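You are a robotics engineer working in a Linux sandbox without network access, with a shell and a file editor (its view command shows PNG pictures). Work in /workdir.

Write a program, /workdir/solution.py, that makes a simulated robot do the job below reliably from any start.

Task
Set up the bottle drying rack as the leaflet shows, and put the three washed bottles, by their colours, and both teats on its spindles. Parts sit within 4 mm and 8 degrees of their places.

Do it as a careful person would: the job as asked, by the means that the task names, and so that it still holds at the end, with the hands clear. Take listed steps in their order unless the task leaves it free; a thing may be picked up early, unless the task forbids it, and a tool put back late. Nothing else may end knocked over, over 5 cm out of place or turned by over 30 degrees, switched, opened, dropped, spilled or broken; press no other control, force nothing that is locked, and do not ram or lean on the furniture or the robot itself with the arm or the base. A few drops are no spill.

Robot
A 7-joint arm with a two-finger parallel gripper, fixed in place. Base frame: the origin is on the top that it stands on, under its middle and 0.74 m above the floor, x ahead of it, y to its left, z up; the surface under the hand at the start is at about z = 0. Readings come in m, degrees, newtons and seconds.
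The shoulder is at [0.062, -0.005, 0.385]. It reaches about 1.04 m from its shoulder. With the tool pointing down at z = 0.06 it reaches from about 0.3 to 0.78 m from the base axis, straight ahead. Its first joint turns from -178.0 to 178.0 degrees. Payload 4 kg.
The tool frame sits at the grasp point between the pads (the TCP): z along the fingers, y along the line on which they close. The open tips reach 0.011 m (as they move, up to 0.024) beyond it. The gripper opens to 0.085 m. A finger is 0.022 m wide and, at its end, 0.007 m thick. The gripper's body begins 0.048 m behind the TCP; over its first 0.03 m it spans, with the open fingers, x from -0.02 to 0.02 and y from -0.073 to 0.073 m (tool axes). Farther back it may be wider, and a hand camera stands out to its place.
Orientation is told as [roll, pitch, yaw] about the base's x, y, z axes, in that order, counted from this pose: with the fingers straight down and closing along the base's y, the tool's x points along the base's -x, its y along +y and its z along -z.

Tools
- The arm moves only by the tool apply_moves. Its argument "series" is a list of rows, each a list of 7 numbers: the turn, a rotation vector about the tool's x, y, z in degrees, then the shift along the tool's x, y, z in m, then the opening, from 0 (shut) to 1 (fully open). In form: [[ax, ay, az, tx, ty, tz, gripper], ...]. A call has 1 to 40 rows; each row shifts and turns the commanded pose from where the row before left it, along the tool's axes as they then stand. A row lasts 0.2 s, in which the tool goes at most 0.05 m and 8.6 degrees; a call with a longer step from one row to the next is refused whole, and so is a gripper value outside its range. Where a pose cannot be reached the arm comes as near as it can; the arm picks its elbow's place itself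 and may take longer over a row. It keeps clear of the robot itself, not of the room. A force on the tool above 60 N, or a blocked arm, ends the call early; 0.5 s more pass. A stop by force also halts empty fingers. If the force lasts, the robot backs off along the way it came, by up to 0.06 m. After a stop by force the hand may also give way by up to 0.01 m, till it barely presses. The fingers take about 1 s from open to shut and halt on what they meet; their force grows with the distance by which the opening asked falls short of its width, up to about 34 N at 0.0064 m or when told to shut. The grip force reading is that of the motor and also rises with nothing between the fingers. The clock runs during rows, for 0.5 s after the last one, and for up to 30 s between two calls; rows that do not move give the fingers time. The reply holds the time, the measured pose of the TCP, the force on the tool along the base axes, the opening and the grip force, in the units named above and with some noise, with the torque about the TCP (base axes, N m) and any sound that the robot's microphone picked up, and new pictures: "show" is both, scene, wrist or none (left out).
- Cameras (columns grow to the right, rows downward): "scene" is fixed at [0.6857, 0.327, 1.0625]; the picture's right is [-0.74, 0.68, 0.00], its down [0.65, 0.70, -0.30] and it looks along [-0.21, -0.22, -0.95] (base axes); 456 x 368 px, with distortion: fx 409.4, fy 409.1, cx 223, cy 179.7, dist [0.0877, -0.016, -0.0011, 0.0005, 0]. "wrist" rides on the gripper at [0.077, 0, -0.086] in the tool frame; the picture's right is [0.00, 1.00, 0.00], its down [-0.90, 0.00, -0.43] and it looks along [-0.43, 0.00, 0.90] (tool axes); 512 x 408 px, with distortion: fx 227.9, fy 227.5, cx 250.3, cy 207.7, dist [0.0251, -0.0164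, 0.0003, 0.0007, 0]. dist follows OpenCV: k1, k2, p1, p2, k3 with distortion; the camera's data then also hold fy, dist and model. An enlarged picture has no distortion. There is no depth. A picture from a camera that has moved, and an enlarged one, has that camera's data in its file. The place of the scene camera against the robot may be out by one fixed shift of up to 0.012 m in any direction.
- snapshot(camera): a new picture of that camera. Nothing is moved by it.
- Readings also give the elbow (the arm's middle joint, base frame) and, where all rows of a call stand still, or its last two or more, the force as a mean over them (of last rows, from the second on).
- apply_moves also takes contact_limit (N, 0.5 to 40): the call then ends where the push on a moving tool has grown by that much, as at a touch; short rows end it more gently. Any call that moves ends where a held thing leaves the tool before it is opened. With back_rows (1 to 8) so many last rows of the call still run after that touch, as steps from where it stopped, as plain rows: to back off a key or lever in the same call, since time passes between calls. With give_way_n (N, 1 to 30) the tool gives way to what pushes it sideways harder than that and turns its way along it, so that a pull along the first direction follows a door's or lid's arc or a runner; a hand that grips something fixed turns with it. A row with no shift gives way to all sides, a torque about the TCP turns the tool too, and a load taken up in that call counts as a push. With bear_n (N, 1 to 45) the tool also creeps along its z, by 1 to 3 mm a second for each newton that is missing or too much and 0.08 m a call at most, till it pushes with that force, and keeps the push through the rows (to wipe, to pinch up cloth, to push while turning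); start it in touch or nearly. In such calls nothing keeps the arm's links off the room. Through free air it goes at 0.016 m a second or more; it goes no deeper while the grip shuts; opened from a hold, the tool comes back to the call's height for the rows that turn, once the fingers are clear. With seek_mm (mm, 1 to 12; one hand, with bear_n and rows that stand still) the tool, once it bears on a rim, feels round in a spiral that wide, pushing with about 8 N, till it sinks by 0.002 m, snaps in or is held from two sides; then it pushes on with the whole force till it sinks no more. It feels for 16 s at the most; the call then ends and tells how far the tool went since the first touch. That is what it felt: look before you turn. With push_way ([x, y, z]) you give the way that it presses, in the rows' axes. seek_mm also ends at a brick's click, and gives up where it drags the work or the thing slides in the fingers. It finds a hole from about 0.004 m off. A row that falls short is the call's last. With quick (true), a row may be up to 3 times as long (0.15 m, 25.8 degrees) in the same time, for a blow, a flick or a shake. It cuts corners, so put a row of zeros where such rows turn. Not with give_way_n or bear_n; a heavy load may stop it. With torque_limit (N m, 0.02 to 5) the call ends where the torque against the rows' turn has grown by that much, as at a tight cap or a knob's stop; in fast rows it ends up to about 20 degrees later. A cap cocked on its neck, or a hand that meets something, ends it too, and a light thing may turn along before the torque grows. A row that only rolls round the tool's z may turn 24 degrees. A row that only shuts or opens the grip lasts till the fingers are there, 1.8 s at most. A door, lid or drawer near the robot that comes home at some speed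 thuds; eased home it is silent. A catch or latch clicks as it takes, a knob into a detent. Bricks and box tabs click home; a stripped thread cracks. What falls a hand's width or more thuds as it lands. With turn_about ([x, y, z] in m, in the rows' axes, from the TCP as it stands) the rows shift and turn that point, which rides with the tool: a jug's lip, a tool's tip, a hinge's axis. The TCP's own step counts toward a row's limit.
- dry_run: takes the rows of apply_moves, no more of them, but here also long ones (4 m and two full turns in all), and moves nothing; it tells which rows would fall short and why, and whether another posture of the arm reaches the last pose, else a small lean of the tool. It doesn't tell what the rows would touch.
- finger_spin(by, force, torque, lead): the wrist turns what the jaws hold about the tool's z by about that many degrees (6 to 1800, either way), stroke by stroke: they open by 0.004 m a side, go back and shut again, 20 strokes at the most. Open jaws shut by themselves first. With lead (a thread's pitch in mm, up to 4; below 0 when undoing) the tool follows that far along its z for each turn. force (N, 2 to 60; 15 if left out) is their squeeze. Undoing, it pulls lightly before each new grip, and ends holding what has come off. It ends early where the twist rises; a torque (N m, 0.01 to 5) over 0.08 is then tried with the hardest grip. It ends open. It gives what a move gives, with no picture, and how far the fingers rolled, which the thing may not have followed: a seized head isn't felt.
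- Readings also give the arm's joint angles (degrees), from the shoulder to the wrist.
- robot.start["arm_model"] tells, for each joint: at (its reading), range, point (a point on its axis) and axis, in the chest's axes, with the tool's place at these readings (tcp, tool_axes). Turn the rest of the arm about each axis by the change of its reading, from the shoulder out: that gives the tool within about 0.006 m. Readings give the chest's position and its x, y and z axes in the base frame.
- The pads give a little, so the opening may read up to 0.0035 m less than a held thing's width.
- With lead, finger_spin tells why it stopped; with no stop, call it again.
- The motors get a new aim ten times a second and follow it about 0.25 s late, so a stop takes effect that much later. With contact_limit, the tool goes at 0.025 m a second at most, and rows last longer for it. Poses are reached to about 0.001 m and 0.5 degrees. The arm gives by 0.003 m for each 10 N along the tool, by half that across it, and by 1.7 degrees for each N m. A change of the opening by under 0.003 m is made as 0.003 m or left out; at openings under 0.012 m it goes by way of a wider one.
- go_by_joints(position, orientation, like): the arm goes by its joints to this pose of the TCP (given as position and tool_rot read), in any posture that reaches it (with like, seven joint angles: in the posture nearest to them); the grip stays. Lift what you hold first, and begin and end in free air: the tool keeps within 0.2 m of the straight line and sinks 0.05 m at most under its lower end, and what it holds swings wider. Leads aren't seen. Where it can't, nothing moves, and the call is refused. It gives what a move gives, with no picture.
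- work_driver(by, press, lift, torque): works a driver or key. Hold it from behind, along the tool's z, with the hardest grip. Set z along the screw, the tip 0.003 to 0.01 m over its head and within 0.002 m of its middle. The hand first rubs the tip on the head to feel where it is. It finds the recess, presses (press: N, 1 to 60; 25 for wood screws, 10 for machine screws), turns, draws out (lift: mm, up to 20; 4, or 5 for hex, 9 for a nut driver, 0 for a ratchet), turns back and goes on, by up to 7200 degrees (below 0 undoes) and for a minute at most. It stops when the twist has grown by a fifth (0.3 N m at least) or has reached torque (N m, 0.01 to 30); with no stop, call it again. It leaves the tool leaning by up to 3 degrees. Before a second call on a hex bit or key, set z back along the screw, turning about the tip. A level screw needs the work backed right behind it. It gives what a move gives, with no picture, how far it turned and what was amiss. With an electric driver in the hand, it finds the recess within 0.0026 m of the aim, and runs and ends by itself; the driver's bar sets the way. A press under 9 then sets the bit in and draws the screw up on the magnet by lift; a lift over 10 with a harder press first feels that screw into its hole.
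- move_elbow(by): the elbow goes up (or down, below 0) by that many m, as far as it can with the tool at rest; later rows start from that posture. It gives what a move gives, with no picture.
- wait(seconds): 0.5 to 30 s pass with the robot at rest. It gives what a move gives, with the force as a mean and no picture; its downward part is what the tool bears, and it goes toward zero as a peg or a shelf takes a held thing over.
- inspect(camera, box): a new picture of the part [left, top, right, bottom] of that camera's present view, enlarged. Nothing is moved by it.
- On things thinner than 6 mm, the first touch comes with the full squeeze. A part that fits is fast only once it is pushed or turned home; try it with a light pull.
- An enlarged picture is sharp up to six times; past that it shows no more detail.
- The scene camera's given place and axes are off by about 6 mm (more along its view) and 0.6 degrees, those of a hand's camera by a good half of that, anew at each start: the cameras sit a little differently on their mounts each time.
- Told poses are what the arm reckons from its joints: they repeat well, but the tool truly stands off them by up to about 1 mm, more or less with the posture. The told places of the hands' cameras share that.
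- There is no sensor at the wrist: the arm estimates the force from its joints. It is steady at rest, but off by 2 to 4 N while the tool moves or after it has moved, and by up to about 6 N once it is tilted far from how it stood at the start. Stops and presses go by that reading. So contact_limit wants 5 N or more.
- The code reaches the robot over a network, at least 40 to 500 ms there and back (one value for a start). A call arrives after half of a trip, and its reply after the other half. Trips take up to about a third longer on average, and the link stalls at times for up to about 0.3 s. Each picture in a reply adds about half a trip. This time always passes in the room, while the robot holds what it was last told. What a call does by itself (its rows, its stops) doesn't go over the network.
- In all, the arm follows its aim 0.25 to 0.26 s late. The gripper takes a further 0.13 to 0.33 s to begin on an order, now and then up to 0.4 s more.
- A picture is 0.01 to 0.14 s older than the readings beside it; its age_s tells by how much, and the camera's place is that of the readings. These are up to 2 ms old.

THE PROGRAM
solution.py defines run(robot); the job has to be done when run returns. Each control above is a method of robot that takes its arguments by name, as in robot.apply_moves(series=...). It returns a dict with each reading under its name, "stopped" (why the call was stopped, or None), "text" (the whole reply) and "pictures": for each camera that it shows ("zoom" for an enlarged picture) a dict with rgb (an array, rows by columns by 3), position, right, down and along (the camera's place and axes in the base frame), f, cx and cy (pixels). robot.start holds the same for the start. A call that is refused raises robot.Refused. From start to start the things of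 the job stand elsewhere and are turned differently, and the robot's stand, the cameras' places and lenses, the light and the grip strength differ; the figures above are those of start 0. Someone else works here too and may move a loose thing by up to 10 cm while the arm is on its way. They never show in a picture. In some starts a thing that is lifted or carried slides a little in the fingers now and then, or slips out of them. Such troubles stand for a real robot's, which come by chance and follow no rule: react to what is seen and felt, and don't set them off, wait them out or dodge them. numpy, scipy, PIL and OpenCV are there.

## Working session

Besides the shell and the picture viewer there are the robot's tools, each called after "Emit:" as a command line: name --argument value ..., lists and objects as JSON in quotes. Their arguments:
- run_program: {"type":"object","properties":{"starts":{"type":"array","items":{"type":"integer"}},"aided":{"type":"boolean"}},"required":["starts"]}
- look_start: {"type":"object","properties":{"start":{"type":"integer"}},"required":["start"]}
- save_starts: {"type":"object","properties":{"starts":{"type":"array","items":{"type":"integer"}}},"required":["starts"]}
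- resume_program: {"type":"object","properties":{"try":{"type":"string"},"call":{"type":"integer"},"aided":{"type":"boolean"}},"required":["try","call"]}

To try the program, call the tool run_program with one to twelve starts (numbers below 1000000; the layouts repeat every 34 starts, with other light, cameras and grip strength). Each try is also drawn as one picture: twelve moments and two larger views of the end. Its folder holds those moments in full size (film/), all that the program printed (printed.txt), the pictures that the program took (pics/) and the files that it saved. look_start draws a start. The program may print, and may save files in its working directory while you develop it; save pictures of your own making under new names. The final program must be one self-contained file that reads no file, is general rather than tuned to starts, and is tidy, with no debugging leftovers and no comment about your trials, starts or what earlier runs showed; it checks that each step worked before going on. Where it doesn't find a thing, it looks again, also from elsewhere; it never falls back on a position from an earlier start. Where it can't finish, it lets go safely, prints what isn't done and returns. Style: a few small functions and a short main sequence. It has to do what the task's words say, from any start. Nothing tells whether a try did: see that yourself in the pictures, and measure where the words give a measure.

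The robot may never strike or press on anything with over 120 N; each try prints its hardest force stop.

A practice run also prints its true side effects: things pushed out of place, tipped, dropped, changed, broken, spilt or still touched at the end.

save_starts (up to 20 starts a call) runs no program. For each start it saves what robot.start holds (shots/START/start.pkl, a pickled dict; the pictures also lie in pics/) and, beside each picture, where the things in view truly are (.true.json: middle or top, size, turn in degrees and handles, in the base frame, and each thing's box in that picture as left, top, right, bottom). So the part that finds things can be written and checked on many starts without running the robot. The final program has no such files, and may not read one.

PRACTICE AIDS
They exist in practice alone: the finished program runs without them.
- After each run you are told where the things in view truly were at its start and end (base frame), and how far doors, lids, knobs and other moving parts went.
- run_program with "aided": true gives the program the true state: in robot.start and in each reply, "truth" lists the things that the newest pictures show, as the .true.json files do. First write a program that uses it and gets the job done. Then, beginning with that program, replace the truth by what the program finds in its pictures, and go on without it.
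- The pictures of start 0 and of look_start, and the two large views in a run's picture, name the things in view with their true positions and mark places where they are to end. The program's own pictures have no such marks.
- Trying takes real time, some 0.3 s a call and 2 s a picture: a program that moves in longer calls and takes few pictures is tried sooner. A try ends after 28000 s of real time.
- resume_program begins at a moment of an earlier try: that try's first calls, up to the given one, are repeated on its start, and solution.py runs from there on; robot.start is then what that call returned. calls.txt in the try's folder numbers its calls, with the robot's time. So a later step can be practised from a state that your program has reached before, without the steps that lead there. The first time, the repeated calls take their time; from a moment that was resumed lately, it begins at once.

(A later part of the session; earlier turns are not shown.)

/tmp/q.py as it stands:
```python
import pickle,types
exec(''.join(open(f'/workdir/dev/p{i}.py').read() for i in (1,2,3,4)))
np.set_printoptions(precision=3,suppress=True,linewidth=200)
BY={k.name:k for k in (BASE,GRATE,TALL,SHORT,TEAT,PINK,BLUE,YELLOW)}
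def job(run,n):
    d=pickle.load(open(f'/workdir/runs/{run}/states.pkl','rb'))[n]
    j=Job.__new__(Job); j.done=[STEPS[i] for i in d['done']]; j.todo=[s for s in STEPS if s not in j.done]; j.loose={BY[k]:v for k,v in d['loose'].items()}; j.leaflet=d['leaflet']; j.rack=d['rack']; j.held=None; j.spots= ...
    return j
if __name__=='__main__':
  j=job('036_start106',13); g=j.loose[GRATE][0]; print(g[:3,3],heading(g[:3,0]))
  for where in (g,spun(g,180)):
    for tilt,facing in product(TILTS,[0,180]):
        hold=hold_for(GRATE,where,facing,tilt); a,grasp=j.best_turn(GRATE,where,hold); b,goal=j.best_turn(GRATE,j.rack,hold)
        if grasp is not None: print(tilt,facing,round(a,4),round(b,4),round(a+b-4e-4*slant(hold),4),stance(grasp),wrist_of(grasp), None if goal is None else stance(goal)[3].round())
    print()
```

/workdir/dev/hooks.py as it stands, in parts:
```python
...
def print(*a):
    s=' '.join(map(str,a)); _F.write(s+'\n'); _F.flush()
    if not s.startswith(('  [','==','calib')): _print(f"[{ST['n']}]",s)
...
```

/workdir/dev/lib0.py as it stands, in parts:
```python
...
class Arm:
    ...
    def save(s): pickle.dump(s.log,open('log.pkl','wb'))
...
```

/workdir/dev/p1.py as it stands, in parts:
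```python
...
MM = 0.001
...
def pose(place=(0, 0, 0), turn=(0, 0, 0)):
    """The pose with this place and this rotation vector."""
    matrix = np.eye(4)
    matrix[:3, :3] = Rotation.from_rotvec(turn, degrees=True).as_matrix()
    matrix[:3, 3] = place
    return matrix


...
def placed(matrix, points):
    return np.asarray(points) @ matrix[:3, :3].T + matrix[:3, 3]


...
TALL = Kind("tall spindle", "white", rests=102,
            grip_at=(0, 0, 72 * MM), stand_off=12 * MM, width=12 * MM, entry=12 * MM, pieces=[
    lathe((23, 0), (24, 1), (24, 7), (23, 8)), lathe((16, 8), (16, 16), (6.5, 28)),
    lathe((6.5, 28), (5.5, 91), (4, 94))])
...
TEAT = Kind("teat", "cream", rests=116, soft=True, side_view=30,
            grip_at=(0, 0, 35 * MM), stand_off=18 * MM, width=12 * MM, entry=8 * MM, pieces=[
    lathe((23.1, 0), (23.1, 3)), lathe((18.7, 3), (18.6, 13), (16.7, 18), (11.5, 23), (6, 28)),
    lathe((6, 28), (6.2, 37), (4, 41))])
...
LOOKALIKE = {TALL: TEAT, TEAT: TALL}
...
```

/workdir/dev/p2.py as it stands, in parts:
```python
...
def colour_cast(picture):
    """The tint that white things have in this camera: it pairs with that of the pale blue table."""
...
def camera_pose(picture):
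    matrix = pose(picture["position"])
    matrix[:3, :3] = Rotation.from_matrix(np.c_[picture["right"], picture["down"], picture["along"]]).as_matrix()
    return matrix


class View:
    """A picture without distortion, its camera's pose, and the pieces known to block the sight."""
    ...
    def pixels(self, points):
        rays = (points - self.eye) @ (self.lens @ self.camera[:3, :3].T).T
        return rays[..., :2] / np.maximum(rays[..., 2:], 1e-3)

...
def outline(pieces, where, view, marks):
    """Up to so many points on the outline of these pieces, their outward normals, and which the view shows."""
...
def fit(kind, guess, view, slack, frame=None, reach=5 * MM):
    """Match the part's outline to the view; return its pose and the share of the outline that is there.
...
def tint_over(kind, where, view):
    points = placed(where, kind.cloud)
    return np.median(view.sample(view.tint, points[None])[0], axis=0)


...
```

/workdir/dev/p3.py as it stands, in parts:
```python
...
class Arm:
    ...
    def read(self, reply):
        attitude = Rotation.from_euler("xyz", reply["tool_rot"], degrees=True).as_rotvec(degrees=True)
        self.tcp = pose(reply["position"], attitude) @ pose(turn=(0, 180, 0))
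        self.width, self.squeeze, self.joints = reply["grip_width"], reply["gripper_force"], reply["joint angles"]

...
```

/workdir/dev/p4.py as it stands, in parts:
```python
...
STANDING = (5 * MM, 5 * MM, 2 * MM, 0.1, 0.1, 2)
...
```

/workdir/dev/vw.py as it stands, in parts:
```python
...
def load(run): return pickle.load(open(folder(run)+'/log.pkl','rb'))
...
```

Emit:
run_program --starts '[200,201,202,203,204,205,206,207,208,209,210,211]' --aided false

```text
start 200: the program ran to its end; ended at 586 s after 331 calls; force stops 0; side effects: none; picture: runs/041_start200/film.png
truly, at the start (base frame, m): white drip base middle [0.483, 0.015, 0.013], turned 45.0 degrees; green rack grate middle [0.282, -0.227, 0.022], turned 135.0 degrees; tall white spindle middle [0.686, 0.069, 0.051], turned 45.0 degrees; tall white spindle middle [0.632, 0.123, 0.051], turned 45.0 degrees; tall white spindle middle [0.578, 0.177, 0.051], turned 45.0 degrees; short purple spindle middle [0.425, -0.206, 0.028], turned 45.0 degrees; short purple spindle middle [0.387, -0.168, 0.028], turned 45.0 degrees; washed pink bottle middle [0.698, 0.189, 0.058], turned 45.0 degrees; washed blue bottle middle [0.742, 0.333, 0.054], turned -19.0 degrees; washed yellow bottle middle [0.846, 0.18, 0.054], turned 154.0 degrees; washed silicone teat middle [0.347, -0.128, 0.025], turned 45.0 degrees; washed silicone teat middle [0.305, -0.086, 0.025], turned 45.0 degrees; bottle rack leaflet middle [0.338, 0.223, 0.133], turned 34.0 degrees
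truly, at the end (base frame, m): white drip base middle [0.485, 0.017, 0.013], turned 46.0 degrees; green rack grate middle [0.479, 0.024, 0.031], turned 46.0 degrees; tall white spindle middle [0.408, -0.009, 0.068], turned 30.0 degrees; tall white spindle middle [0.46, 0.044, 0.068], turned 94.0 degrees; tall white spindle middle [0.512, 0.096, 0.068], turned 1.0 degrees; short purple spindle middle [0.547, 0.046, 0.045], turned 107.0 degrees; washed pink bottle middle [0.41, -0.008, 0.083], turned 1.0 degrees; washed blue bottle middle [0.461, 0.045, 0.083], turned -32.0 degrees; washed yellow bottle middle [0.514, 0.098, 0.083], turned 157.0 degrees; washed silicone teat middle [0.548, 0.045, 0.081], turned 20.0 degrees; washed silicone teat middle [0.459, -0.042, 0.081], turned 151.0 degrees; bottle rack leaflet middle [0.338, 0.223, 0.133], turned 34.0 degrees; washed bottle tray middle [0.666, 0.157, 0.007], turned 45.0 degrees; grate tray middle [0.313, -0.196, 0.007], turned 45.0 degrees
The rack is set up, with the bottles and teats on it.

start 201: the program ran to its end; ended at 493 s after 306 calls; force stops 0; side effects: none; picture: runs/041_start201/film.png
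truly, at the start (base frame, m): white drip base middle [0.493, -0.088, 0.013], turned 140.0 degrees; green rack grate middle [0.722, -0.284, 0.022], turned -135.0 degrees; tall white spindle middle [0.39, 0.172, 0.051], turned 144.0 degrees; tall white spindle middle [0.346, 0.11, 0.051], turned 144.0 degrees; tall white spindle middle [0.301, 0.048, 0.051], turned 144.0 degrees; short purple spindle middle [0.701, -0.141, 0.028], turned 135.0 degrees; short purple spindle middle [0.663, -0.179, 0.028], turned 135.0 degrees; washed pink bottle middle [0.271, 0.164, 0.058], turned 144.0 degrees; washed blue bottle middle [0.226, 0.103, 0.058], turned 144.0 degrees; washed yellow bottle middle [0.248, 0.263, 0.054], turned -159.0 degrees; washed silicone teat middle [0.623, -0.218, 0.025], turned 135.0 degrees; washed silicone teat middle [0.581, -0.261, 0.025], turned 135.0 degrees; washed bottle tray middle [0.307, 0.138, 0.007], turned 144.0 degrees
truly, at the end (base frame, m): white drip base middle [0.492, -0.088, 0.013], turned 140.0 degrees; green rack grate middle [0.484, -0.095, 0.031], turned 140.0 degrees; tall white spindle middle [0.466, -0.116, 0.068], turned 146.0 degrees; tall white spindle middle [0.41, -0.068, 0.068], turned 164.0 degrees; tall white spindle middle [0.522, -0.164, 0.068], turned 149.0 degrees; short purple spindle middle [0.552, -0.11, 0.045], turned 124.0 degrees; short purple spindle middle [0.458, -0.03, 0.045], turned -160.0 degrees; washed pink bottle middle [0.521, -0.164, 0.083], turned 106.0 degrees; washed blue bottle middle [0.466, -0.117, 0.083], turned -139.0 degrees; washed yellow bottle middle [0.409, -0.07, 0.083], turned -112.0 degrees; washed silicone teat middle [0.552, -0.11, 0.081], turned -165.0 degrees; washed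 silicone teat middle [0.457, -0.031, 0.081], turned -170.0 degrees; bottle rack leaflet middle [0.251, -0.237, 0.133], turned 124.0 degrees; grate tray middle [0.691, -0.253, 0.007], turned 135.0 degrees; washed bottle tray middle [0.307, 0.138, 0.007], turned 144.0 degrees
The rack is set up, with the bottles and teats on it.

start 202: the program ran to its end; ended at 498 s after 307 calls; force stops 0; side effects: none; picture: runs/041_start202/film.png
truly, at the start (base frame, m): white drip base middle [0.343, -0.352, 0.013], turned 1.0 degrees; green rack grate middle [0.039, -0.36, 0.022], turned 90.0 degrees; tall white spindle middle [0.534, -0.436, 0.051], turned 0.0 degrees; tall white spindle middle [0.552, -0.355, 0.051], turned -103.0 degrees; tall white spindle middle [0.534, -0.284, 0.051], turned 0.0 degrees; short purple spindle middle [0.155, -0.446, 0.028], turned 0.0 degrees; short purple spindle middle [0.155, -0.392, 0.028], turned 0.0 degrees; washed pink bottle middle [0.712, -0.349, 0.054], turned -48.0 degrees; washed blue bottle middle [0.609, -0.264, 0.058], turned 78.0 degrees; washed yellow bottle middle [0.757, -0.472, 0.054], turned -48.0 degrees; washed silicone teat middle [0.155, -0.336, 0.025], turned 0.0 degrees; washed silicone teat middle [0.155, -0.276, 0.025], turned 0.0 degrees; grate tray middle [0.083, -0.36, 0.007], turned 0.0 degrees
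truly, at the end (base frame, m): white drip base middle [0.344, -0.358, 0.013], turned -1.0 degrees; green rack grate middle [0.343, -0.349, 0.031], turned -1.0 degrees; tall white spindle middle [0.343, -0.323, 0.068], turned -137.0 degrees; tall white spindle middle [0.417, -0.323, 0.068], turned 105.0 degrees; short purple spindle middle [0.281, -0.381, 0.045], turned -54.0 degrees; short purple spindle middle [0.405, -0.383, 0.045], turned 24.0 degrees; washed pink bottle middle [0.269, -0.323, 0.083], turned -154.0 degrees; washed blue bottle middle [0.342, -0.324, 0.083], turned 63.0 degrees; washed yellow bottle middle [0.417, -0.325, 0.083], turned -49.0 degrees; washed silicone teat middle [0.404, -0.384, 0.081], turned -16.0 degrees; washed silicone teat middle [0.28, -0.382, 0.081], turned 75.0 degrees; washed bottle tray middle [0.582, -0.36, 0.007], turned 0.0 degrees; bottle rack leaflet middle [0.431, -0.056, 0.133], turned -8.0 degrees; grate tray middle [0.083, -0.36, 0.007], turned 0.0 degrees
The rack is set up, with the bottles and teats on it.

start 203: the program ran to its end; ended at 581 s after 318 calls; force stops 0; side effects: none; picture: runs/041_start203/film.png
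truly, at the start (base frame, m): white drip base middle [0.488, -0.174, 0.013], turned -1.0 degrees; green rack grate middle [0.189, -0.21, 0.022], turned 90.0 degrees; tall white spindle middle [0.684, -0.286, 0.051], turned 0.0 degrees; tall white spindle middle [0.684, -0.21, 0.051], turned 0.0 degrees; tall white spindle middle [0.684, -0.134, 0.051], turned 0.0 degrees; short purple spindle middle [0.305, -0.296, 0.028], turned 0.0 degrees; short purple spindle middle [0.305, -0.242, 0.028], turned 0.0 degrees; washed pink bottle middle [0.902, -0.151, 0.054], turned 42.0 degrees; washed blue bottle middle [0.777, -0.134, 0.058], turned 0.0 degrees; washed yellow bottle middle [0.777, -0.286, 0.058], turned 0.0 degrees; washed silicone teat middle [0.305, -0.186, 0.025], turned 0.0 degrees; washed silicone teat middle [0.305, -0.126, 0.025], turned 0.0 degrees; bottle rack leaflet middle [0.546, 0.115, 0.133], turned -5.0 degrees; washed bottle tray middle [0.732, -0.21, 0.007], turned 0.0 degrees; grate tray middle [0.233, -0.21, 0.007], turned 0.0 degrees
truly, at the end (base frame, m): white drip base middle [0.487, -0.173, 0.013], turned -1.0 degrees; green rack grate middle [0.486, -0.163, 0.031], turned -1.0 degrees; tall white spindle middle [0.56, -0.137, 0.068], turned 58.0 degrees; tall white spindle middle [0.412, -0.134, 0.068], turned 133.0 degrees; tall white spindle middle [0.486, -0.136, 0.068], turned 74.0 degrees; short purple spindle middle [0.547, -0.197, 0.045], turned -4.0 degrees; washed pink bottle middle [0.412, -0.132, 0.083], turned 83.0 degrees; washed blue bottle middle [0.486, -0.135, 0.083], turned -1.0 degrees; washed yellow bottle middle [0.559, -0.137, 0.083], turned -1.0 degrees; washed silicone teat middle [0.423, -0.194, 0.081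], turned 1.0 degrees; washed silicone teat middle [0.547, -0.197, 0.081], turned 54.0 degrees; bottle rack leaflet middle [0.546, 0.115, 0.133], turned -5.0 degrees; washed bottle tray middle [0.732, -0.21, 0.007], turned 0.0 degrees; grate tray middle [0.233, -0.21, 0.007], turned 0.0 degrees
The rack is set up, with the bottles and teats on it.

start 204: the program ran to its end; ended at 526 s after 304 calls; force stops 0; side effects: none; picture: runs/041_start204/film.png
truly, at the start (base frame, m): white drip base middle [0.498, -0.021, 0.013], turned 134.0 degrees; green rack grate middle [0.722, -0.213, 0.022], turned -135.0 degrees; tall white spindle middle [0.428, 0.211, 0.051], turned 134.0 degrees; tall white spindle middle [0.373, 0.158, 0.051], turned 134.0 degrees; tall white spindle middle [0.318, 0.105, 0.051], turned 134.0 degrees; short purple spindle middle [0.701, -0.07, 0.028], turned 135.0 degrees; short purple spindle middle [0.663, -0.108, 0.028], turned 135.0 degrees; washed pink bottle middle [0.308, 0.225, 0.058], turned 134.0 degrees; washed blue bottle middle [0.254, 0.172, 0.058], turned 134.0 degrees; washed yellow bottle middle [0.308, 0.33, 0.054], turned 73.0 degrees; washed silicone teat middle [0.623, -0.148, 0.025], turned 135.0 degrees; washed silicone teat middle [0.581, -0.19, 0.025], turned 135.0 degrees; washed bottle tray middle [0.34, 0.192, 0.007], turned 134.0 degrees
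truly, at the end (base frame, m): white drip base middle [0.497, -0.022, 0.013], turned 134.0 degrees; green rack grate middle [0.489, -0.03, 0.031], turned 134.0 degrees; tall white spindle middle [0.47, -0.049, 0.068], turned 134.0 degrees; tall white spindle middle [0.418, 0.004, 0.068], turned 147.0 degrees; tall white spindle middle [0.521, -0.102, 0.068], turned 149.0 degrees; short purple spindle middle [0.47, 0.037, 0.045], turned -136.0 degrees; short purple spindle middle [0.556, -0.052, 0.045], turned -125.0 degrees; washed pink bottle middle [0.519, -0.103, 0.083], turned 87.0 degrees; washed blue bottle middle [0.47, -0.051, 0.083], turned 72.0 degrees; washed yellow bottle middle [0.418, 0.003, 0.083], turned 131.0 degrees; washed silicone teat middle [0.556, -0.052, 0.081], turned -168.0 degrees; washed silicone teat middle [0.47, 0.036, 0.081], turned 179.0 degrees; bottle rack leaflet middle [0.363, -0.281, 0.133], turned 147.0 degrees; grate tray middle [0.691, -0.182, 0.007], turned 135.0 degrees; washed bottle tray middle [0.34, 0.192, 0.007], turned 134.0 degrees
The rack is set up, with the bottles and teats on it.

start 205: the program ran to its end; ended at 662 s after 363 calls; force stops 0; side effects: none; picture: runs/041_start205/film.png
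truly, at the start (base frame, m): white drip base middle [0.41, -0.266, 0.013], turned 8.0 degrees; green rack grate middle [0.089, -0.31, 0.022], turned 90.0 degrees; tall white spindle middle [0.609, -0.389, 0.051], turned 0.0 degrees; tall white spindle middle [0.641, -0.311, 0.051], turned -53.0 degrees; tall white spindle middle [0.609, -0.237, 0.051], turned 0.0 degrees; short purple spindle middle [0.205, -0.396, 0.028], turned 0.0 degrees; short purple spindle middle [0.205, -0.342, 0.028], turned 0.0 degrees; washed pink bottle middle [0.78, -0.328, 0.054], turned 160.0 degrees; washed blue bottle middle [0.733, -0.233, 0.058], turned -139.0 degrees; washed yellow bottle middle [0.702, -0.389, 0.058], turned 0.0 degrees; washed silicone teat middle [0.205, -0.286, 0.025], turned 0.0 degrees; washed silicone teat middle [0.205, -0.226, 0.025], turned 0.0 degrees; grate tray middle [0.133, -0.31, 0.007], turned 0.0 degrees
truly, at the end (base frame, m): white drip base middle [0.414, -0.269, 0.013], turned 7.0 degrees; green rack grate middle [0.413, -0.26, 0.031], turned 7.0 degrees; tall white spindle middle [0.336, -0.242, 0.068], turned 31.0 degrees; tall white spindle middle [0.484, -0.224, 0.068], turned 46.0 degrees; tall white spindle middle [0.41, -0.233, 0.068], turned -97.0 degrees; short purple spindle middle [0.356, -0.3, 0.045], turned -13.0 degrees; short purple spindle middle [0.479, -0.285, 0.045], turned 30.0 degrees; washed pink bottle middle [0.338, -0.243, 0.083], turned 156.0 degrees; washed blue bottle middle [0.412, -0.233, 0.083], turned -128.0 degrees; washed yellow bottle middle [0.485, -0.224, 0.083], turned 22.0 degrees; washed silicone teat middle [0.356, -0.3, 0.081], turned 12.0 degrees; washed silicone teat middle [0.479, -0.285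, 0.081], turned -18.0 degrees; bottle rack leaflet middle [0.384, -0.021, 0.133], turned -3.0 degrees; washed bottle tray middle [0.657, -0.313, 0.007], turned 0.0 degrees; grate tray middle [0.133, -0.31, 0.007], turned 0.0 degrees
truly, parts that move: rack crank turns from 0 (shut) to 1080 (open) degrees: 0 at the start, 0 to 0 on the way, 0 at the end
Setback: the yellow bottle does not go home
The rack is set up, with the bottles and teats on it.

start 206: the program ran to its end; ended at 562 s after 294 calls; force stops 0; side effects: none; picture: runs/041_start206/film.png
truly, at the start (base frame, m): white drip base middle [0.497, -0.014, 0.013], turned 143.0 degrees; green rack grate middle [0.722, -0.213, 0.022], turned -135.0 degrees; tall white spindle middle [0.426, 0.191, 0.051], turned 135.0 degrees; tall white spindle middle [0.332, 0.19, 0.051], turned -143.0 degrees; tall white spindle middle [0.318, 0.084, 0.051], turned 135.0 degrees; short purple spindle middle [0.701, -0.07, 0.028], turned 135.0 degrees; short purple spindle middle [0.663, -0.108, 0.028], turned 135.0 degrees; washed pink bottle middle [0.22, 0.271, 0.054], turned 153.0 degrees; washed blue bottle middle [0.233, 0.163, 0.058], turned -91.0 degrees; washed yellow bottle middle [0.283, 0.361, 0.054], turned -132.0 degrees; washed silicone teat middle [0.623, -0.148, 0.025], turned 135.0 degrees; washed silicone teat middle [0.581, -0.19, 0.025], turned 135.0 degrees; washed bottle tray middle [0.338, 0.171, 0.007], turned 135.0 degrees
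truly, at the end (base frame, m): white drip base middle [0.497, -0.014, 0.013], turned 143.0 degrees; green rack grate middle [0.49, -0.022, 0.031], turned 143.0 degrees; tall white spindle middle [0.414, 0.001, 0.068], turned 143.0 degrees; tall white spindle middle [0.474, -0.043, 0.068], turned -171.0 degrees; tall white spindle middle [0.532, -0.089, 0.068], turned 95.0 degrees; short purple spindle middle [0.46, 0.042, 0.045], turned -127.0 degrees; short purple spindle middle [0.559, -0.033, 0.045], turned -111.0 degrees; washed pink bottle middle [0.532, -0.088, 0.083], turned 25.0 degrees; washed blue bottle middle [0.473, -0.041, 0.083], turned -33.0 degrees; washed yellow bottle middle [0.413, 0.001, 0.083], turned -78.0 degrees; washed silicone teat middle [0.46, 0.041, 0.081], turned -157.0 degrees; washed silicone teat middle [0.559, -0.034, 0.081], turned -140.0 degrees; bottle rack leaflet middle [0.313, -0.238, 0.133], turned 127.0 degrees; washed bottle tray middle [0.338, 0.171, 0.007], turned 135.0 degrees; grate tray middle [0.691, -0.182, 0.007], turned 135.0 degrees
The rack is set up, with the bottles and teats on it.

start 207: the program ran to its end; ended at 521 s after 342 calls; force stops 0; side effects: none; picture: runs/041_start207/film.png
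truly, at the start (base frame, m): white drip base middle [0.448, -0.356, 0.013], turned -2.0 degrees; green rack grate middle [0.139, -0.36, 0.022], turned 90.0 degrees; tall white spindle middle [0.634, -0.436, 0.051], turned 0.0 degrees; tall white spindle middle [0.634, -0.36, 0.051], turned 0.0 degrees; tall white spindle middle [0.634, -0.284, 0.051], turned 0.0 degrees; short purple spindle middle [0.255, -0.446, 0.028], turned 0.0 degrees; short purple spindle middle [0.255, -0.392, 0.028], turned 0.0 degrees; washed pink bottle middle [0.838, -0.4, 0.054], turned -11.0 degrees; washed blue bottle middle [0.727, -0.284, 0.058], turned 0.0 degrees; washed yellow bottle middle [0.727, -0.436, 0.058], turned 0.0 degrees; washed silicone teat middle [0.255, -0.336, 0.025], turned 0.0 degrees; washed silicone teat middle [0.255, -0.276, 0.025], turned 0.0 degrees; grate tray middle [0.183, -0.36, 0.007], turned 0.0 degrees
truly, at the end (base frame, m): white drip base middle [0.447, -0.357, 0.013], turned -3.0 degrees; green rack grate middle [0.447, -0.347, 0.031], turned -3.0 degrees; tall white spindle middle [0.522, -0.324, 0.068], turned 59.0 degrees; tall white spindle middle [0.448, -0.321, 0.068], turned -122.0 degrees; short purple spindle middle [0.507, -0.383, 0.045], turned 12.0 degrees; washed pink bottle middle [0.374, -0.319, 0.083], turned 15.0 degrees; washed blue bottle middle [0.447, -0.323, 0.083], turned -3.0 degrees; washed yellow bottle middle [0.521, -0.326, 0.083], turned -1.0 degrees; washed silicone teat middle [0.384, -0.378, 0.081], turned -18.0 degrees; washed silicone teat middle [0.507, -0.383, 0.081], turned -31.0 degrees; washed bottle tray middle [0.682, -0.36, 0.007], turned 0.0 degrees; bottle rack leaflet middle [0.542, -0.072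, 0.133], turned -2.0 degrees; grate tray middle [0.182, -0.36, 0.007], turned 0.0 degrees
Setback: the tall spindle has been moved
Setback: the tall spindle has been moved
The rack is set up, with the bottles and teats on it.

start 208: the program ran to its end; ended at 453 s after 287 calls; force stops 0; side effects: none; picture: runs/041_start208/film.png
truly, at the start (base frame, m): white drip base middle [0.407, -0.258, 0.013], turned 0.0 degrees; green rack grate middle [0.089, -0.26, 0.022], turned 90.0 degrees; tall white spindle middle [0.584, -0.336, 0.051], turned 0.0 degrees; tall white spindle middle [0.584, -0.26, 0.051], turned 0.0 degrees; tall white spindle middle [0.584, -0.184, 0.051], turned 0.0 degrees; short purple spindle middle [0.205, -0.346, 0.028], turned 0.0 degrees; short purple spindle middle [0.205, -0.292, 0.028], turned 0.0 degrees; washed pink bottle middle [0.775, -0.376, 0.054], turned 114.0 degrees; washed blue bottle middle [0.677, -0.184, 0.058], turned 0.0 degrees; washed yellow bottle middle [0.677, -0.336, 0.058], turned 0.0 degrees; washed silicone teat middle [0.205, -0.236, 0.025], turned 0.0 degrees; washed silicone teat middle [0.205, -0.176, 0.025], turned 0.0 degrees; washed bottle tray middle [0.632, -0.26, 0.007], turned 0.0 degrees; bottle rack leaflet middle [0.465, 0.014, 0.133], turned 7.0 degrees
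truly, at the end (base frame, m): white drip base middle [0.408, -0.257, 0.013], turned 1.0 degrees; green rack grate middle [0.409, -0.248, 0.031], turned 1.0 degrees; tall white spindle middle [0.335, -0.222, 0.068], turned 46.0 degrees; tall white spindle middle [0.409, -0.221, 0.068], turned 59.0 degrees; tall white spindle middle [0.483, -0.22, 0.068], turned 59.0 degrees; short purple spindle middle [0.472, -0.28, 0.045], turned 25.0 degrees; short purple spindle middle [0.348, -0.282, 0.045], turned -15.0 degrees; washed pink bottle middle [0.337, -0.222, 0.083], turned 177.0 degrees; washed blue bottle middle [0.411, -0.222, 0.083], turned -15.0 degrees; washed yellow bottle middle [0.484, -0.221, 0.083], turned 15.0 degrees; washed silicone teat middle [0.347, -0.281, 0.081], turned -29.0 degrees; washed silicone teat middle [0.472, -0.28, 0.081], turned -26.0 degrees; bottle rack leaflet middle [0.465, 0.014, 0.133], turned 7.0 degrees; washed bottle tray middle [0.632, -0.26, 0.007], turned 0.0 degrees; grate tray middle [0.133, -0.26, 0.007], turned 0.0 degrees
The rack is set up, with the bottles and teats on it.

start 209: the program ran to its end; ended at 501 s after 309 calls; force stops 0; side effects: none; picture: runs/041_start209/film.png
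truly, at the start (base frame, m): white drip base middle [0.442, -0.249, 0.013], turned 0.0 degrees; green rack grate middle [0.139, -0.26, 0.022], turned 90.0 degrees; tall white spindle middle [0.634, -0.336, 0.051], turned 0.0 degrees; tall white spindle middle [0.662, -0.262, 0.051], turned -176.0 degrees; tall white spindle middle [0.666, -0.169, 0.051], turned -127.0 degrees; short purple spindle middle [0.255, -0.346, 0.028], turned 0.0 degrees; short purple spindle middle [0.255, -0.292, 0.028], turned 0.0 degrees; washed pink bottle middle [0.849, -0.266, 0.054], turned -125.0 degrees; washed blue bottle middle [0.754, -0.172, 0.058], turned -1.0 degrees; washed yellow bottle middle [0.727, -0.336, 0.058], turned 0.0 degrees; washed silicone teat middle [0.255, -0.236, 0.025], turned 0.0 degrees; washed silicone teat middle [0.255, -0.176, 0.025], turned 0.0 degrees; grate tray middle [0.183, -0.26, 0.007], turned 0.0 degrees
truly, at the end (base frame, m): white drip base middle [0.442, -0.248, 0.013], turned 0.0 degrees; green rack grate middle [0.443, -0.237, 0.031], turned 0.0 degrees; tall white spindle middle [0.369, -0.21, 0.068], turned 46.0 degrees; tall white spindle middle [0.517, -0.21, 0.068], turned -85.0 degrees; tall white spindle middle [0.443, -0.21, 0.068], turned 114.0 degrees; short purple spindle middle [0.505, -0.27, 0.045], turned 1.0 degrees; short purple spindle middle [0.381, -0.27, 0.045], turned -61.0 degrees; washed pink bottle middle [0.369, -0.208, 0.083], turned -80.0 degrees; washed blue bottle middle [0.443, -0.209, 0.083], turned -16.0 degrees; washed yellow bottle middle [0.517, -0.209, 0.083], turned 1.0 degrees; washed silicone teat middle [0.505, -0.269, 0.081], turned -14.0 degrees; washed silicone teat middle [0.381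, -0.269, 0.081], turned -120.0 degrees; bottle rack leaflet middle [0.342, 0.03, 0.133], turned -3.0 degrees; washed bottle tray middle [0.682, -0.26, 0.007], turned 0.0 degrees; grate tray middle [0.183, -0.26, 0.007], turned 0.0 degrees
The rack is set up, with the bottles and teats on it.

start 210: the program ran to its end; ended at 455 s after 295 calls; force stops 0; side effects: none; picture: runs/041_start210/film.png
truly, at the start (base frame, m): white drip base middle [0.46, 0.36, 0.013], turned 180.0 degrees; green rack grate middle [0.761, 0.36, 0.022], turned -90.0 degrees; tall white spindle middle [0.266, 0.436, 0.051], turned 180.0 degrees; tall white spindle middle [0.266, 0.36, 0.051], turned 180.0 degrees; tall white spindle middle [0.266, 0.284, 0.051], turned 180.0 degrees; short purple spindle middle [0.645, 0.446, 0.028], turned -180.0 degrees; short purple spindle middle [0.645, 0.392, 0.028], turned -180.0 degrees; washed pink bottle middle [0.186, 0.356, 0.058], turned -77.0 degrees; washed blue bottle middle [0.173, 0.284, 0.058], turned 180.0 degrees; washed yellow bottle middle [0.065, 0.479, 0.054], turned 28.0 degrees; washed silicone teat middle [0.645, 0.336, 0.025], turned 180.0 degrees; washed silicone teat middle [0.645, 0.276, 0.025], turned 180.0 degrees; bottle rack leaflet middle [0.36, 0.028, 0.133], turned 174.0 degrees; washed bottle tray middle [0.218, 0.36, 0.007], turned 180.0 degrees; grate tray middle [0.717, 0.36, 0.007], turned 180.0 degrees
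truly, at the end (base frame, m): white drip base middle [0.46, 0.357, 0.013], turned 180.0 degrees; green rack grate middle [0.461, 0.346, 0.031], turned 180.0 degrees; tall white spindle middle [0.461, 0.319, 0.068], turned -166.0 degrees; tall white spindle middle [0.387, 0.319, 0.068], turned -137.0 degrees; tall white spindle middle [0.535, 0.318, 0.068], turned -166.0 degrees; short purple spindle middle [0.523, 0.378, 0.045], turned 179.0 degrees; short purple spindle middle [0.399, 0.379, 0.045], turned -150.0 degrees; washed pink bottle middle [0.534, 0.317, 0.083], turned -122.0 degrees; washed blue bottle middle [0.461, 0.318, 0.083], turned -75.0 degrees; washed yellow bottle middle [0.386, 0.318, 0.083], turned 103.0 degrees; washed silicone teat middle [0.524, 0.377, 0.081], turned -124.0 degrees; washed silicone teat middle [0.398, 0.378, 0.081], turned -136.0 degrees; washed bottle tray middle [0.218, 0.36, 0.007], turned 180.0 degrees; grate tray middle [0.717, 0.36, 0.007], turned -180.0 degrees; bottle rack leaflet middle [0.36, 0.028, 0.133], turned 174.0 degrees
The rack is set up, with the bottles and teats on it.

start 211: the program ran to its end; ended at 547 s after 298 calls; force stops 0; side effects: none; picture: runs/041_start211/film.png
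truly, at the start (base frame, m): white drip base middle [0.39, -0.213, 0.013], turned -5.0 degrees; green rack grate middle [0.089, -0.26, 0.022], turned 90.0 degrees; tall white spindle middle [0.584, -0.336, 0.051], turned 0.0 degrees; tall white spindle middle [0.621, -0.256, 0.051], turned 93.0 degrees; tall white spindle middle [0.584, -0.184, 0.051], turned 0.0 degrees; short purple spindle middle [0.205, -0.346, 0.028], turned 0.0 degrees; short purple spindle middle [0.205, -0.292, 0.028], turned 0.0 degrees; washed pink bottle middle [0.808, -0.292, 0.054], turned -13.0 degrees; washed blue bottle middle [0.677, -0.184, 0.058], turned 0.0 degrees; washed yellow bottle middle [0.677, -0.336, 0.058], turned 0.0 degrees; washed silicone teat middle [0.205, -0.236, 0.025], turned 0.0 degrees; washed silicone teat middle [0.205, -0.176, 0.025], turned 0.0 degrees; washed bottle tray middle [0.632, -0.26, 0.007], turned 0.0 degrees; bottle rack leaflet middle [0.457, 0.042, 0.133], turned 13.0 degrees; grate tray middle [0.133, -0.26, 0.007], turned 0.0 degrees
truly, at the end (base frame, m): white drip base middle [0.39, -0.214, 0.013], turned -5.0 degrees; green rack grate middle [0.392, -0.205, 0.031], turned -5.0 degrees; tall white spindle middle [0.468, -0.186, 0.068], turned 55.0 degrees; tall white spindle middle [0.32, -0.172, 0.068], turned 57.0 degrees; tall white spindle middle [0.394, -0.179, 0.068], turned 55.0 degrees; short purple spindle middle [0.45, -0.245, 0.045], turned 10.0 degrees; short purple spindle middle [0.326, -0.233, 0.045], turned -66.0 degrees; washed pink bottle middle [0.32, -0.174, 0.083], turned 27.0 degrees; washed blue bottle middle [0.394, -0.18, 0.083], turned -20.0 degrees; washed yellow bottle middle [0.468, -0.188, 0.083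], turned 9.0 degrees; washed silicone teat middle [0.327, -0.232, 0.081], turned -36.0 degrees; washed silicone teat middle [0.45, -0.245, 0.081], turned -19.0 degrees; bottle rack leaflet middle [0.457, 0.042, 0.133], turned 13.0 degrees; washed bottle tray middle [0.632, -0.26, 0.007], turned 0.0 degrees; grate tray middle [0.133, -0.26, 0.007], turned 0.0 degrees
The rack is set up, with the bottles and teats on it.
```

```bash
cd /workdir; ls runs/041_start207 runs/041_start207/pics | head -30; cat runs/041_start207/printed.txt | head; sed -n 30,75p runs/041_start207/calls.txt | cut -c1-150
```

```text
runs/041_start207:
calls.txt
film
film.png
pics
printed.txt
solution.py

runs/041_start207/pics:
000_scene.json
000_scene.png
000_wrist.json
000_wrist.png
001_scene.json
001_scene.png
003_wrist.json
003_wrist.png
004_zoom.json
004_zoom.png
007_wrist.json
007_wrist.png
008_zoom.json
008_zoom.png
011_wrist.json
011_wrist.png
012_zoom.json
012_zoom.png
016_wrist.json
016_wrist.png
017_zoom.json
Setback: the tall spindle has been moved
Setback: the tall spindle has been moved
The rack is set up, with the bottles and teats on it.
30 54.8 s apply_moves
31 56.0 s apply_moves
32 57.3 s apply_moves
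33 57.4 s inspect
34 57.5 s inspect
35 63.1 s apply_moves
36 63.2 s snapshot
37 63.5 s inspect
38 65.2 s apply_moves
39 66.6 s apply_moves
40 66.7 s inspect
41 67.9 s apply_moves
42 72.7 s apply_moves
43 74.0 s apply_moves
44 78.4 s apply_moves
45 78.5 s inspect
46 80.2 s apply_moves
47 80.2 s inspect
48 80.6 s inspect
49 81.8 s apply_moves
50 82.6 s apply_moves
51 87.4 s apply_moves
52 89.2 s apply_moves
53 90.5 s apply_moves
54 90.6 s inspect
55 90.9 s inspect
56 96.9 s apply_moves
57 98.6 s move_elbow
58 98.7 s snapshot
59 98.9 s inspect
60 100.3 s apply_moves
61 102.3 s apply_moves
62 102.3 s inspect
63 103.2 s apply_moves
64 104.3 s apply_moves
65 105.7 s apply_moves
66 107.2 s apply_moves
67 111.0 s apply_moves
68 111.1 s inspect
69 111.2 s inspect
70 111.3 s inspect
71 111.7 s inspect
72 112.1 s inspect
73 116.4 s apply_moves
74 116.5 s snapshot
75 116.8 s inspect
```

View /workdir/runs/041_start207/film.png

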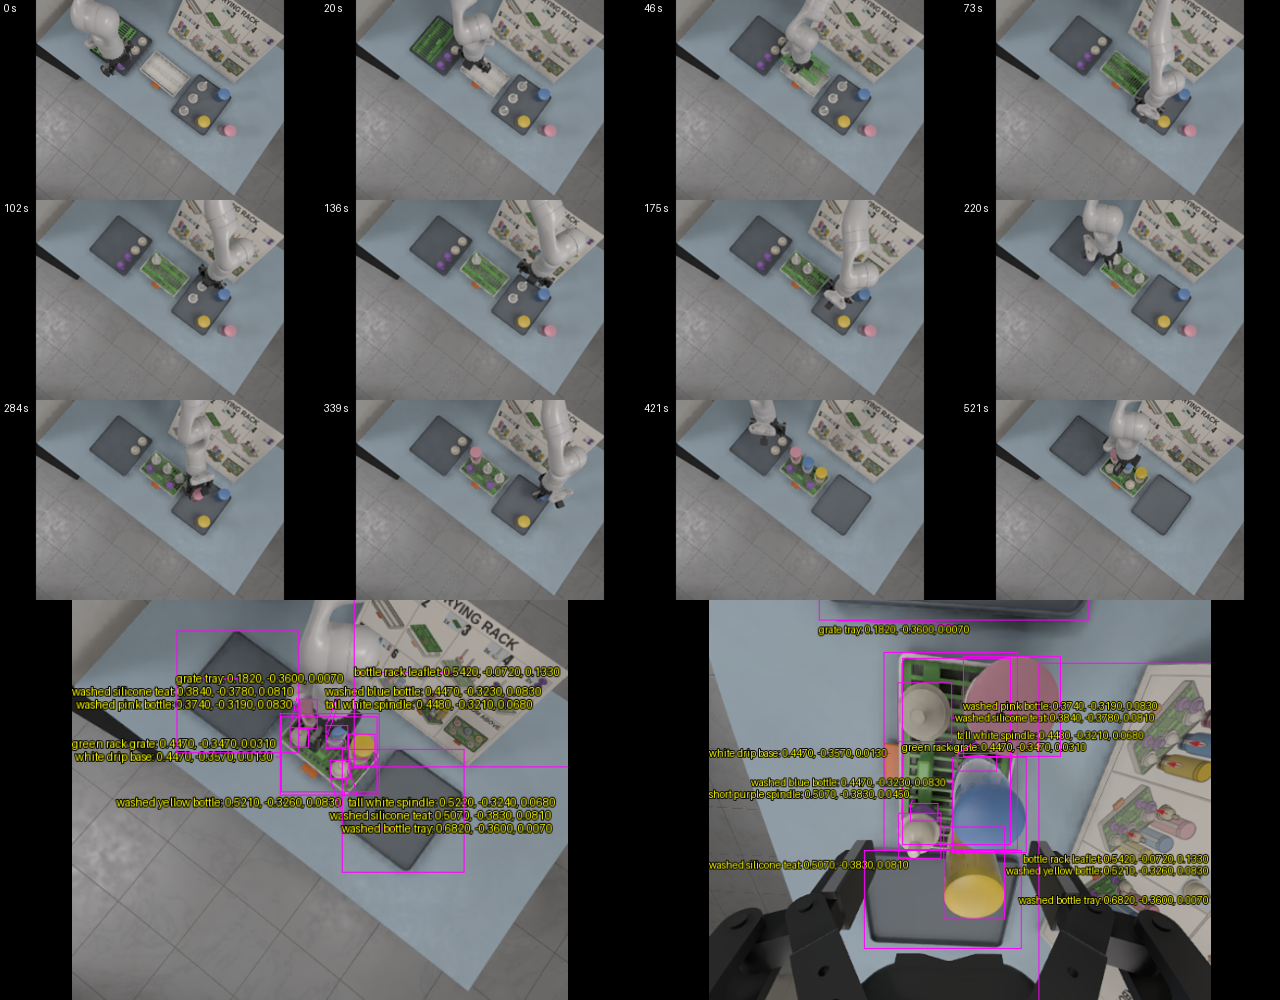

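```bash
cd /workdir; sed -n 76,112p runs/041_start207/calls.txt | awk '{printf "%s:%s ",$1,$4}'; python3 - <<'E'
from PIL import Image
import glob
fs=[f for n in (59,62,75,78,79,91,92,93,94,95) for f in glob.glob(f'/workdir/runs/041_start207/pics/{n:03d}_zoom.png')]
print([f[-12:] for f in fs])
ims=[Image.open(f).convert('RGB').resize((400,319)) for f in fs[:6]]
s=Image.new('RGB',(1200,638))
for i,im in enumerate(ims): s.paste(im,(400*(i%3),319*(i//3)))
s.save('/workdir/v/s.png')
E
```

```text
76:apply_moves 77:apply_moves 78:inspect 79:apply_moves 80:apply_moves 81:apply_moves 82:apply_moves 83:apply_moves 84:inspect 85:inspect 86:inspect 87:inspect 88:inspect 89:apply_moves 90:snapshot 91:inspect 92:apply_moves 93:apply_moves 94:inspect 95:apply_moves 96:apply_moves 97:apply_moves 98:apply_moves 99:inspect 100:apply_moves 101:inspect 102:inspect 103:apply_moves 104:apply_moves 105:apply_moves 106:apply_moves 107:apply_moves 108:apply_moves 109:inspect 110:inspect 111:apply_moves 112:snapshot ['059_zoom.png', '094_zoom.png']
```

View /workdir/v/s.png

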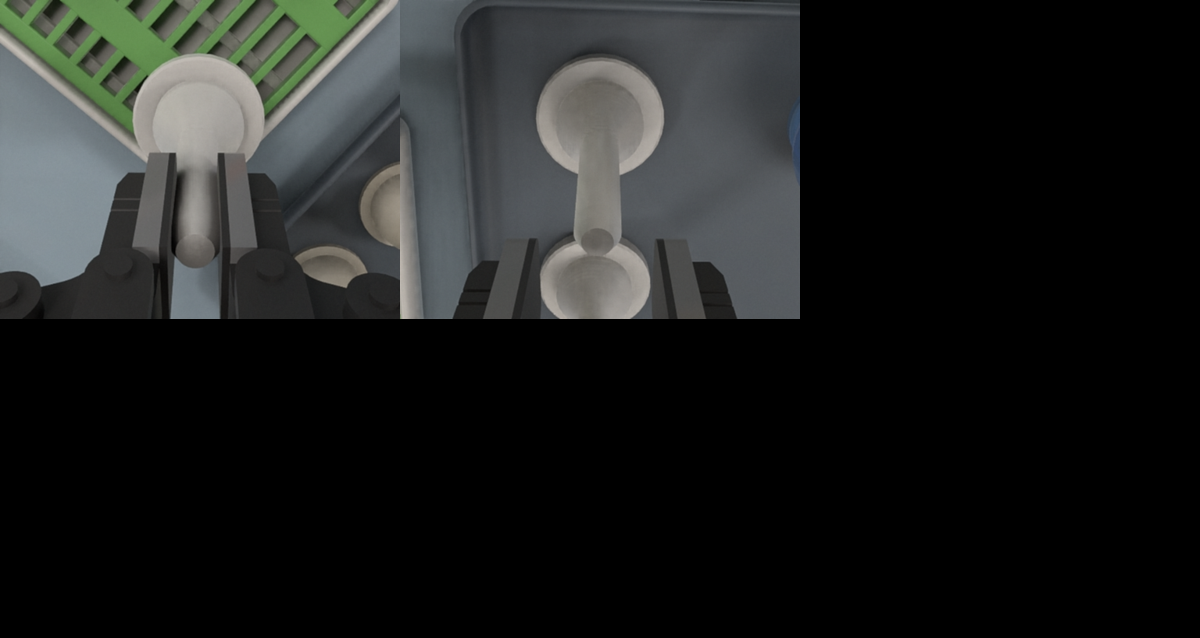

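```bash
cd /workdir; grep -B4 -A1 "has been moved" runs/040_start132/dev.txt | cut -c1-150; ls runs/041_start207/pics/*.png | sed 's/.*\///;s/.png//' | sed -n 20,48p | tr '\n' ' '; cat > /tmp/lk.py <<'E'
exec(open('/tmp/q.py').read().split("if __name__")[0])
import glob,sys
rows=[]
for f in sorted(glob.glob('/workdir/runs/03[689]_start*/log.pkl')+glob.glob('/workdir/runs/040_start*/log.pkl')):
    for L in pickle.load(open(f,'rb')):
        if L['who']=='measure_loose' and L['kind'] in('teat','tall spindle') and L['sup']>0.5:
            k=BY[L['kind']]; v=View(L['pic'],L['camera'],L['cast']); v.blocked=L['blocked']
            own,other=(fit(m,L['W'],v,STANDING)[1] for m in (k,LOOKALIKE[k]))
            c=placed(L['W'],k.middle); T=[t for t in L['truth'] if 'teat' in t['name'] or 'tall' in t['name']]
            t=min(T,key=lambda t:norm((c-t['centre'])[:2])) if T else None
            right=t is not None and (k.name.split()[0] in t['name']) and norm(c-t['centre'])<0.01
            rows.append((f.split('/')[-2],L['n'],k.name,right,round(L['sup'],2),round(own,2),round(other,2),round((placed(L['W'],k.middle)-v.eye)[2],3)))
pickle.dump(rows,open('/tmp/lk.pkl','wb'))
print(len(rows))
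for r in sorted(rows,key=lambda r:r[5]-r[6])[:25]: print(r)
print([r for r in rows if not r[3]])
E
python3 /tmp/lk.py
```

```text
== teat t=387.9 call 235
  [238] measure_loose teat          sup 1.00 moved [-0.4 -0.1  1.7] err [-1.2 -0.8 -0.8] lean 0.0/0
  [239] grip 26.0 0.0
  [241] measure_loose teat          sup 0.00 moved [-12. -12.   0.] err [26.8 47.2 -0.8] lean 0.0/0
Setback: the teat has been moved
  [242] grip 26.0 0.0
046_zoom 049_zoom 056_zoom 058_zoom 059_zoom 066_zoom 067_zoom 071_wrist 072_zoom 076_zoom 083_zoom 084_zoom 085_zoom 086_zoom 087_zoom 089_wrist 090_zoom 094_zoom 101_zoom 102_zoom 103_zoom 104_zoom 105_zoom 108_wrist 109_zoom 112_zoom 118_zoom 121_zoom 122_zoom 366
('036_start111', 38, 'tall spindle', np.True_, np.float32(0.83), np.float32(0.83), np.float32(0.72), np.float64(-0.161))
('036_start127', 84, 'tall spindle', np.True_, np.float32(0.87), np.float32(0.88), np.float32(0.77), np.float64(-0.172))
('039_start127', 41, 'tall spindle', np.True_, np.float32(0.99), np.float32(0.99), np.float32(0.86), np.float64(-0.172))
('040_start132', 262, 'teat', np.True_, np.float32(1.0), np.float32(1.0), np.float32(0.87), np.float64(-0.263))
('036_start110', 40, 'tall spindle', np.True_, np.float32(1.0), np.float32(1.0), np.float32(0.85), np.float64(-0.167))
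('039_start127', 38, 'tall spindle', np.True_, np.float32(0.96), np.float32(0.95), np.float32(0.8), np.float64(-0.227))
('039_start127', 82, 'tall spindle', np.True_, np.float32(0.9), np.float32(0.9), np.float32(0.75), np.float64(-0.17))
('036_start110', 37, 'tall spindle', np.True_, np.float32(0.98), np.float32(0.98), np.float32(0.83), np.float64(-0.224))
('036_start127', 40, 'tall spindle', np.True_, np.float32(0.99), np.float32(0.99), np.float32(0.84), np.float64(-0.171))
('039_start127', 79, 'tall spindle', np.True_, np.float32(0.9), np.float32(0.9), np.float32(0.74), np.float64(-0.229))
('036_start127', 37, 'tall spindle', np.True_, np.float32(0.97), np.float32(0.96), np.float32(0.79), np.float64(-0.228))
('039_start127', 270, 'teat', np.True_, np.float32(1.0), np.float32(1.0), np.float32(0.83), np.float64(-0.255))
('036_start111', 61, 'tall spindle', np.True_, np.float32(0.9), np.float32(0.86), np.float32(0.68), np.float64(-0.163))
('036_start110', 272, 'teat', np.True_, np.float32(1.0), np.float32(1.0), np.float32(0.8), np.float64(-0.251))
('036_start107', 225, 'teat', np.True_, np.float32(1.0), np.float32(1.0), np.float32(0.79), np.float64(-0.255))
('038_start106', 322, 'teat', np.True_, np.float32(1.0), np.float32(1.0), np.float32(0.79), np.float64(-0.257))
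('038_start133', 220, 'teat', np.True_, np.float32(1.0), np.float32(1.0), np.float32(0.79), np.float64(-0.251))
('040_start104', 217, 'teat', np.True_, np.float32(1.0), np.float32(1.0), np.float32(0.79), np.float64(-0.252))
('036_start115', 57, 'tall spindle', np.True_, np.float32(0.86), np.float32(0.82), np.float32(0.6), np.float64(-0.17))
('036_start115', 221, 'teat', np.True_, np.float32(1.0), np.float32(1.0), np.float32(0.78), np.float64(-0.251))
('036_start115', 251, 'teat', np.True_, np.float32(1.0), np.float32(1.0), np.float32(0.78), np.float64(-0.252))
('036_start127', 81, 'tall spindle', np.True_, np.float32(0.9), np.float32(0.91), np.float32(0.69), np.float64(-0.23))
('038_start106', 562, 'teat', np.True_, np.float32(1.0), np.float32(1.0), np.float32(0.78), np.float64(-0.255))
('038_start130', 240, 'teat', np.True_, np.float32(1.0), np.float32(1.0), np.float32(0.78), np.float64(-0.25))
('038_start133', 252, 'teat', np.True_, np.float32(1.0), np.float32(1.0), np.float32(0.78), np.float64(-0.252))
[]
```

```bash
cd /workdir; cat > /tmp/lk2.py <<'E'
exec(open('/tmp/q.py').read().split("if __name__")[0])
import json
from PIL import Image
def pic(n):
    d=json.load(open(f'/workdir/runs/041_start207/pics/{n}.json')); d['rgb']=np.array(Image.open(f'/workdir/runs/041_start207/pics/{n}.png').convert('RGB')); return d
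cast=colour_cast(pic('003_wrist')); print(cast)
ims=[]
for n in ('072_zoom','076_zoom','090_zoom','094_zoom','109_zoom','112_zoom'):
    p=pic(n); v=View(p,camera_pose(p),cast)
    g=min((pose((0.634,y,0.004)) for y in(-0.436,-0.36,-0.284)),key=lambda g:norm(v.pixels(placed(g,TALL.middle))-np.array(p['rgb'].shape[1::-1])/2))
    w,s=fit(TALL,g,v,STANDING); w,s=fit(TALL,w,v,STANDING,reach=2*MM)
    a,b=fit(TALL,w,v,STANDING),fit(TEAT,w,v,STANDING)
    print(n,w[:3,3],s,a[1],b[1],b[0][:3,3]-w[:3,3], tint_over(TALL,w,v))
    im=p['rgb'].copy()
    for k,ww,c in((TALL,a[0],(255,0,0)),(TEAT,b[0],(0,0,255))):
        for x,y in v.pixels(outline(k.pieces,ww,v,300)[0]): cv2.circle(im,(int(x),int(y)),1,c,-1)
    ims.append(cv2.resize(im,(400,319)))
Image.fromarray(np.vstack([np.hstack(ims[:3]),np.hstack(ims[3:])])).save('/workdir/v/s.png')
E
python3 /tmp/lk2.py
```

```text
[ 0.032 -0.043]
072_zoom [ 0.632 -0.286  0.001] 0.88 0.88 0.46688366 [-0.001  0.001  0.007] [-0.008  0.002]
076_zoom [ 0.631 -0.286  0.001] 0.76415795 0.73177683 0.5715057 [-0.     0.001  0.008] [-0.01   0.002]
090_zoom [ 0.631 -0.287 -0.001] 0.98675495 1.0 0.47008452 [-0.     0.002  0.008] [-0.008  0.004]
094_zoom [ 0.632 -0.287  0.001] 0.73913044 0.7080745 0.45455182 [-0.001  0.001  0.007] [-0.009  0.001]
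109_zoom [ 0.632 -0.286  0.001] 0.87333333 0.88 0.42865098 [-0.001  0.001  0.007] [-0.009  0.004]
112_zoom [ 0.631 -0.286  0.001] 0.77930105 0.78086734 0.49395123 [-0.     0.001  0.006] [-0.009  0.003]
```

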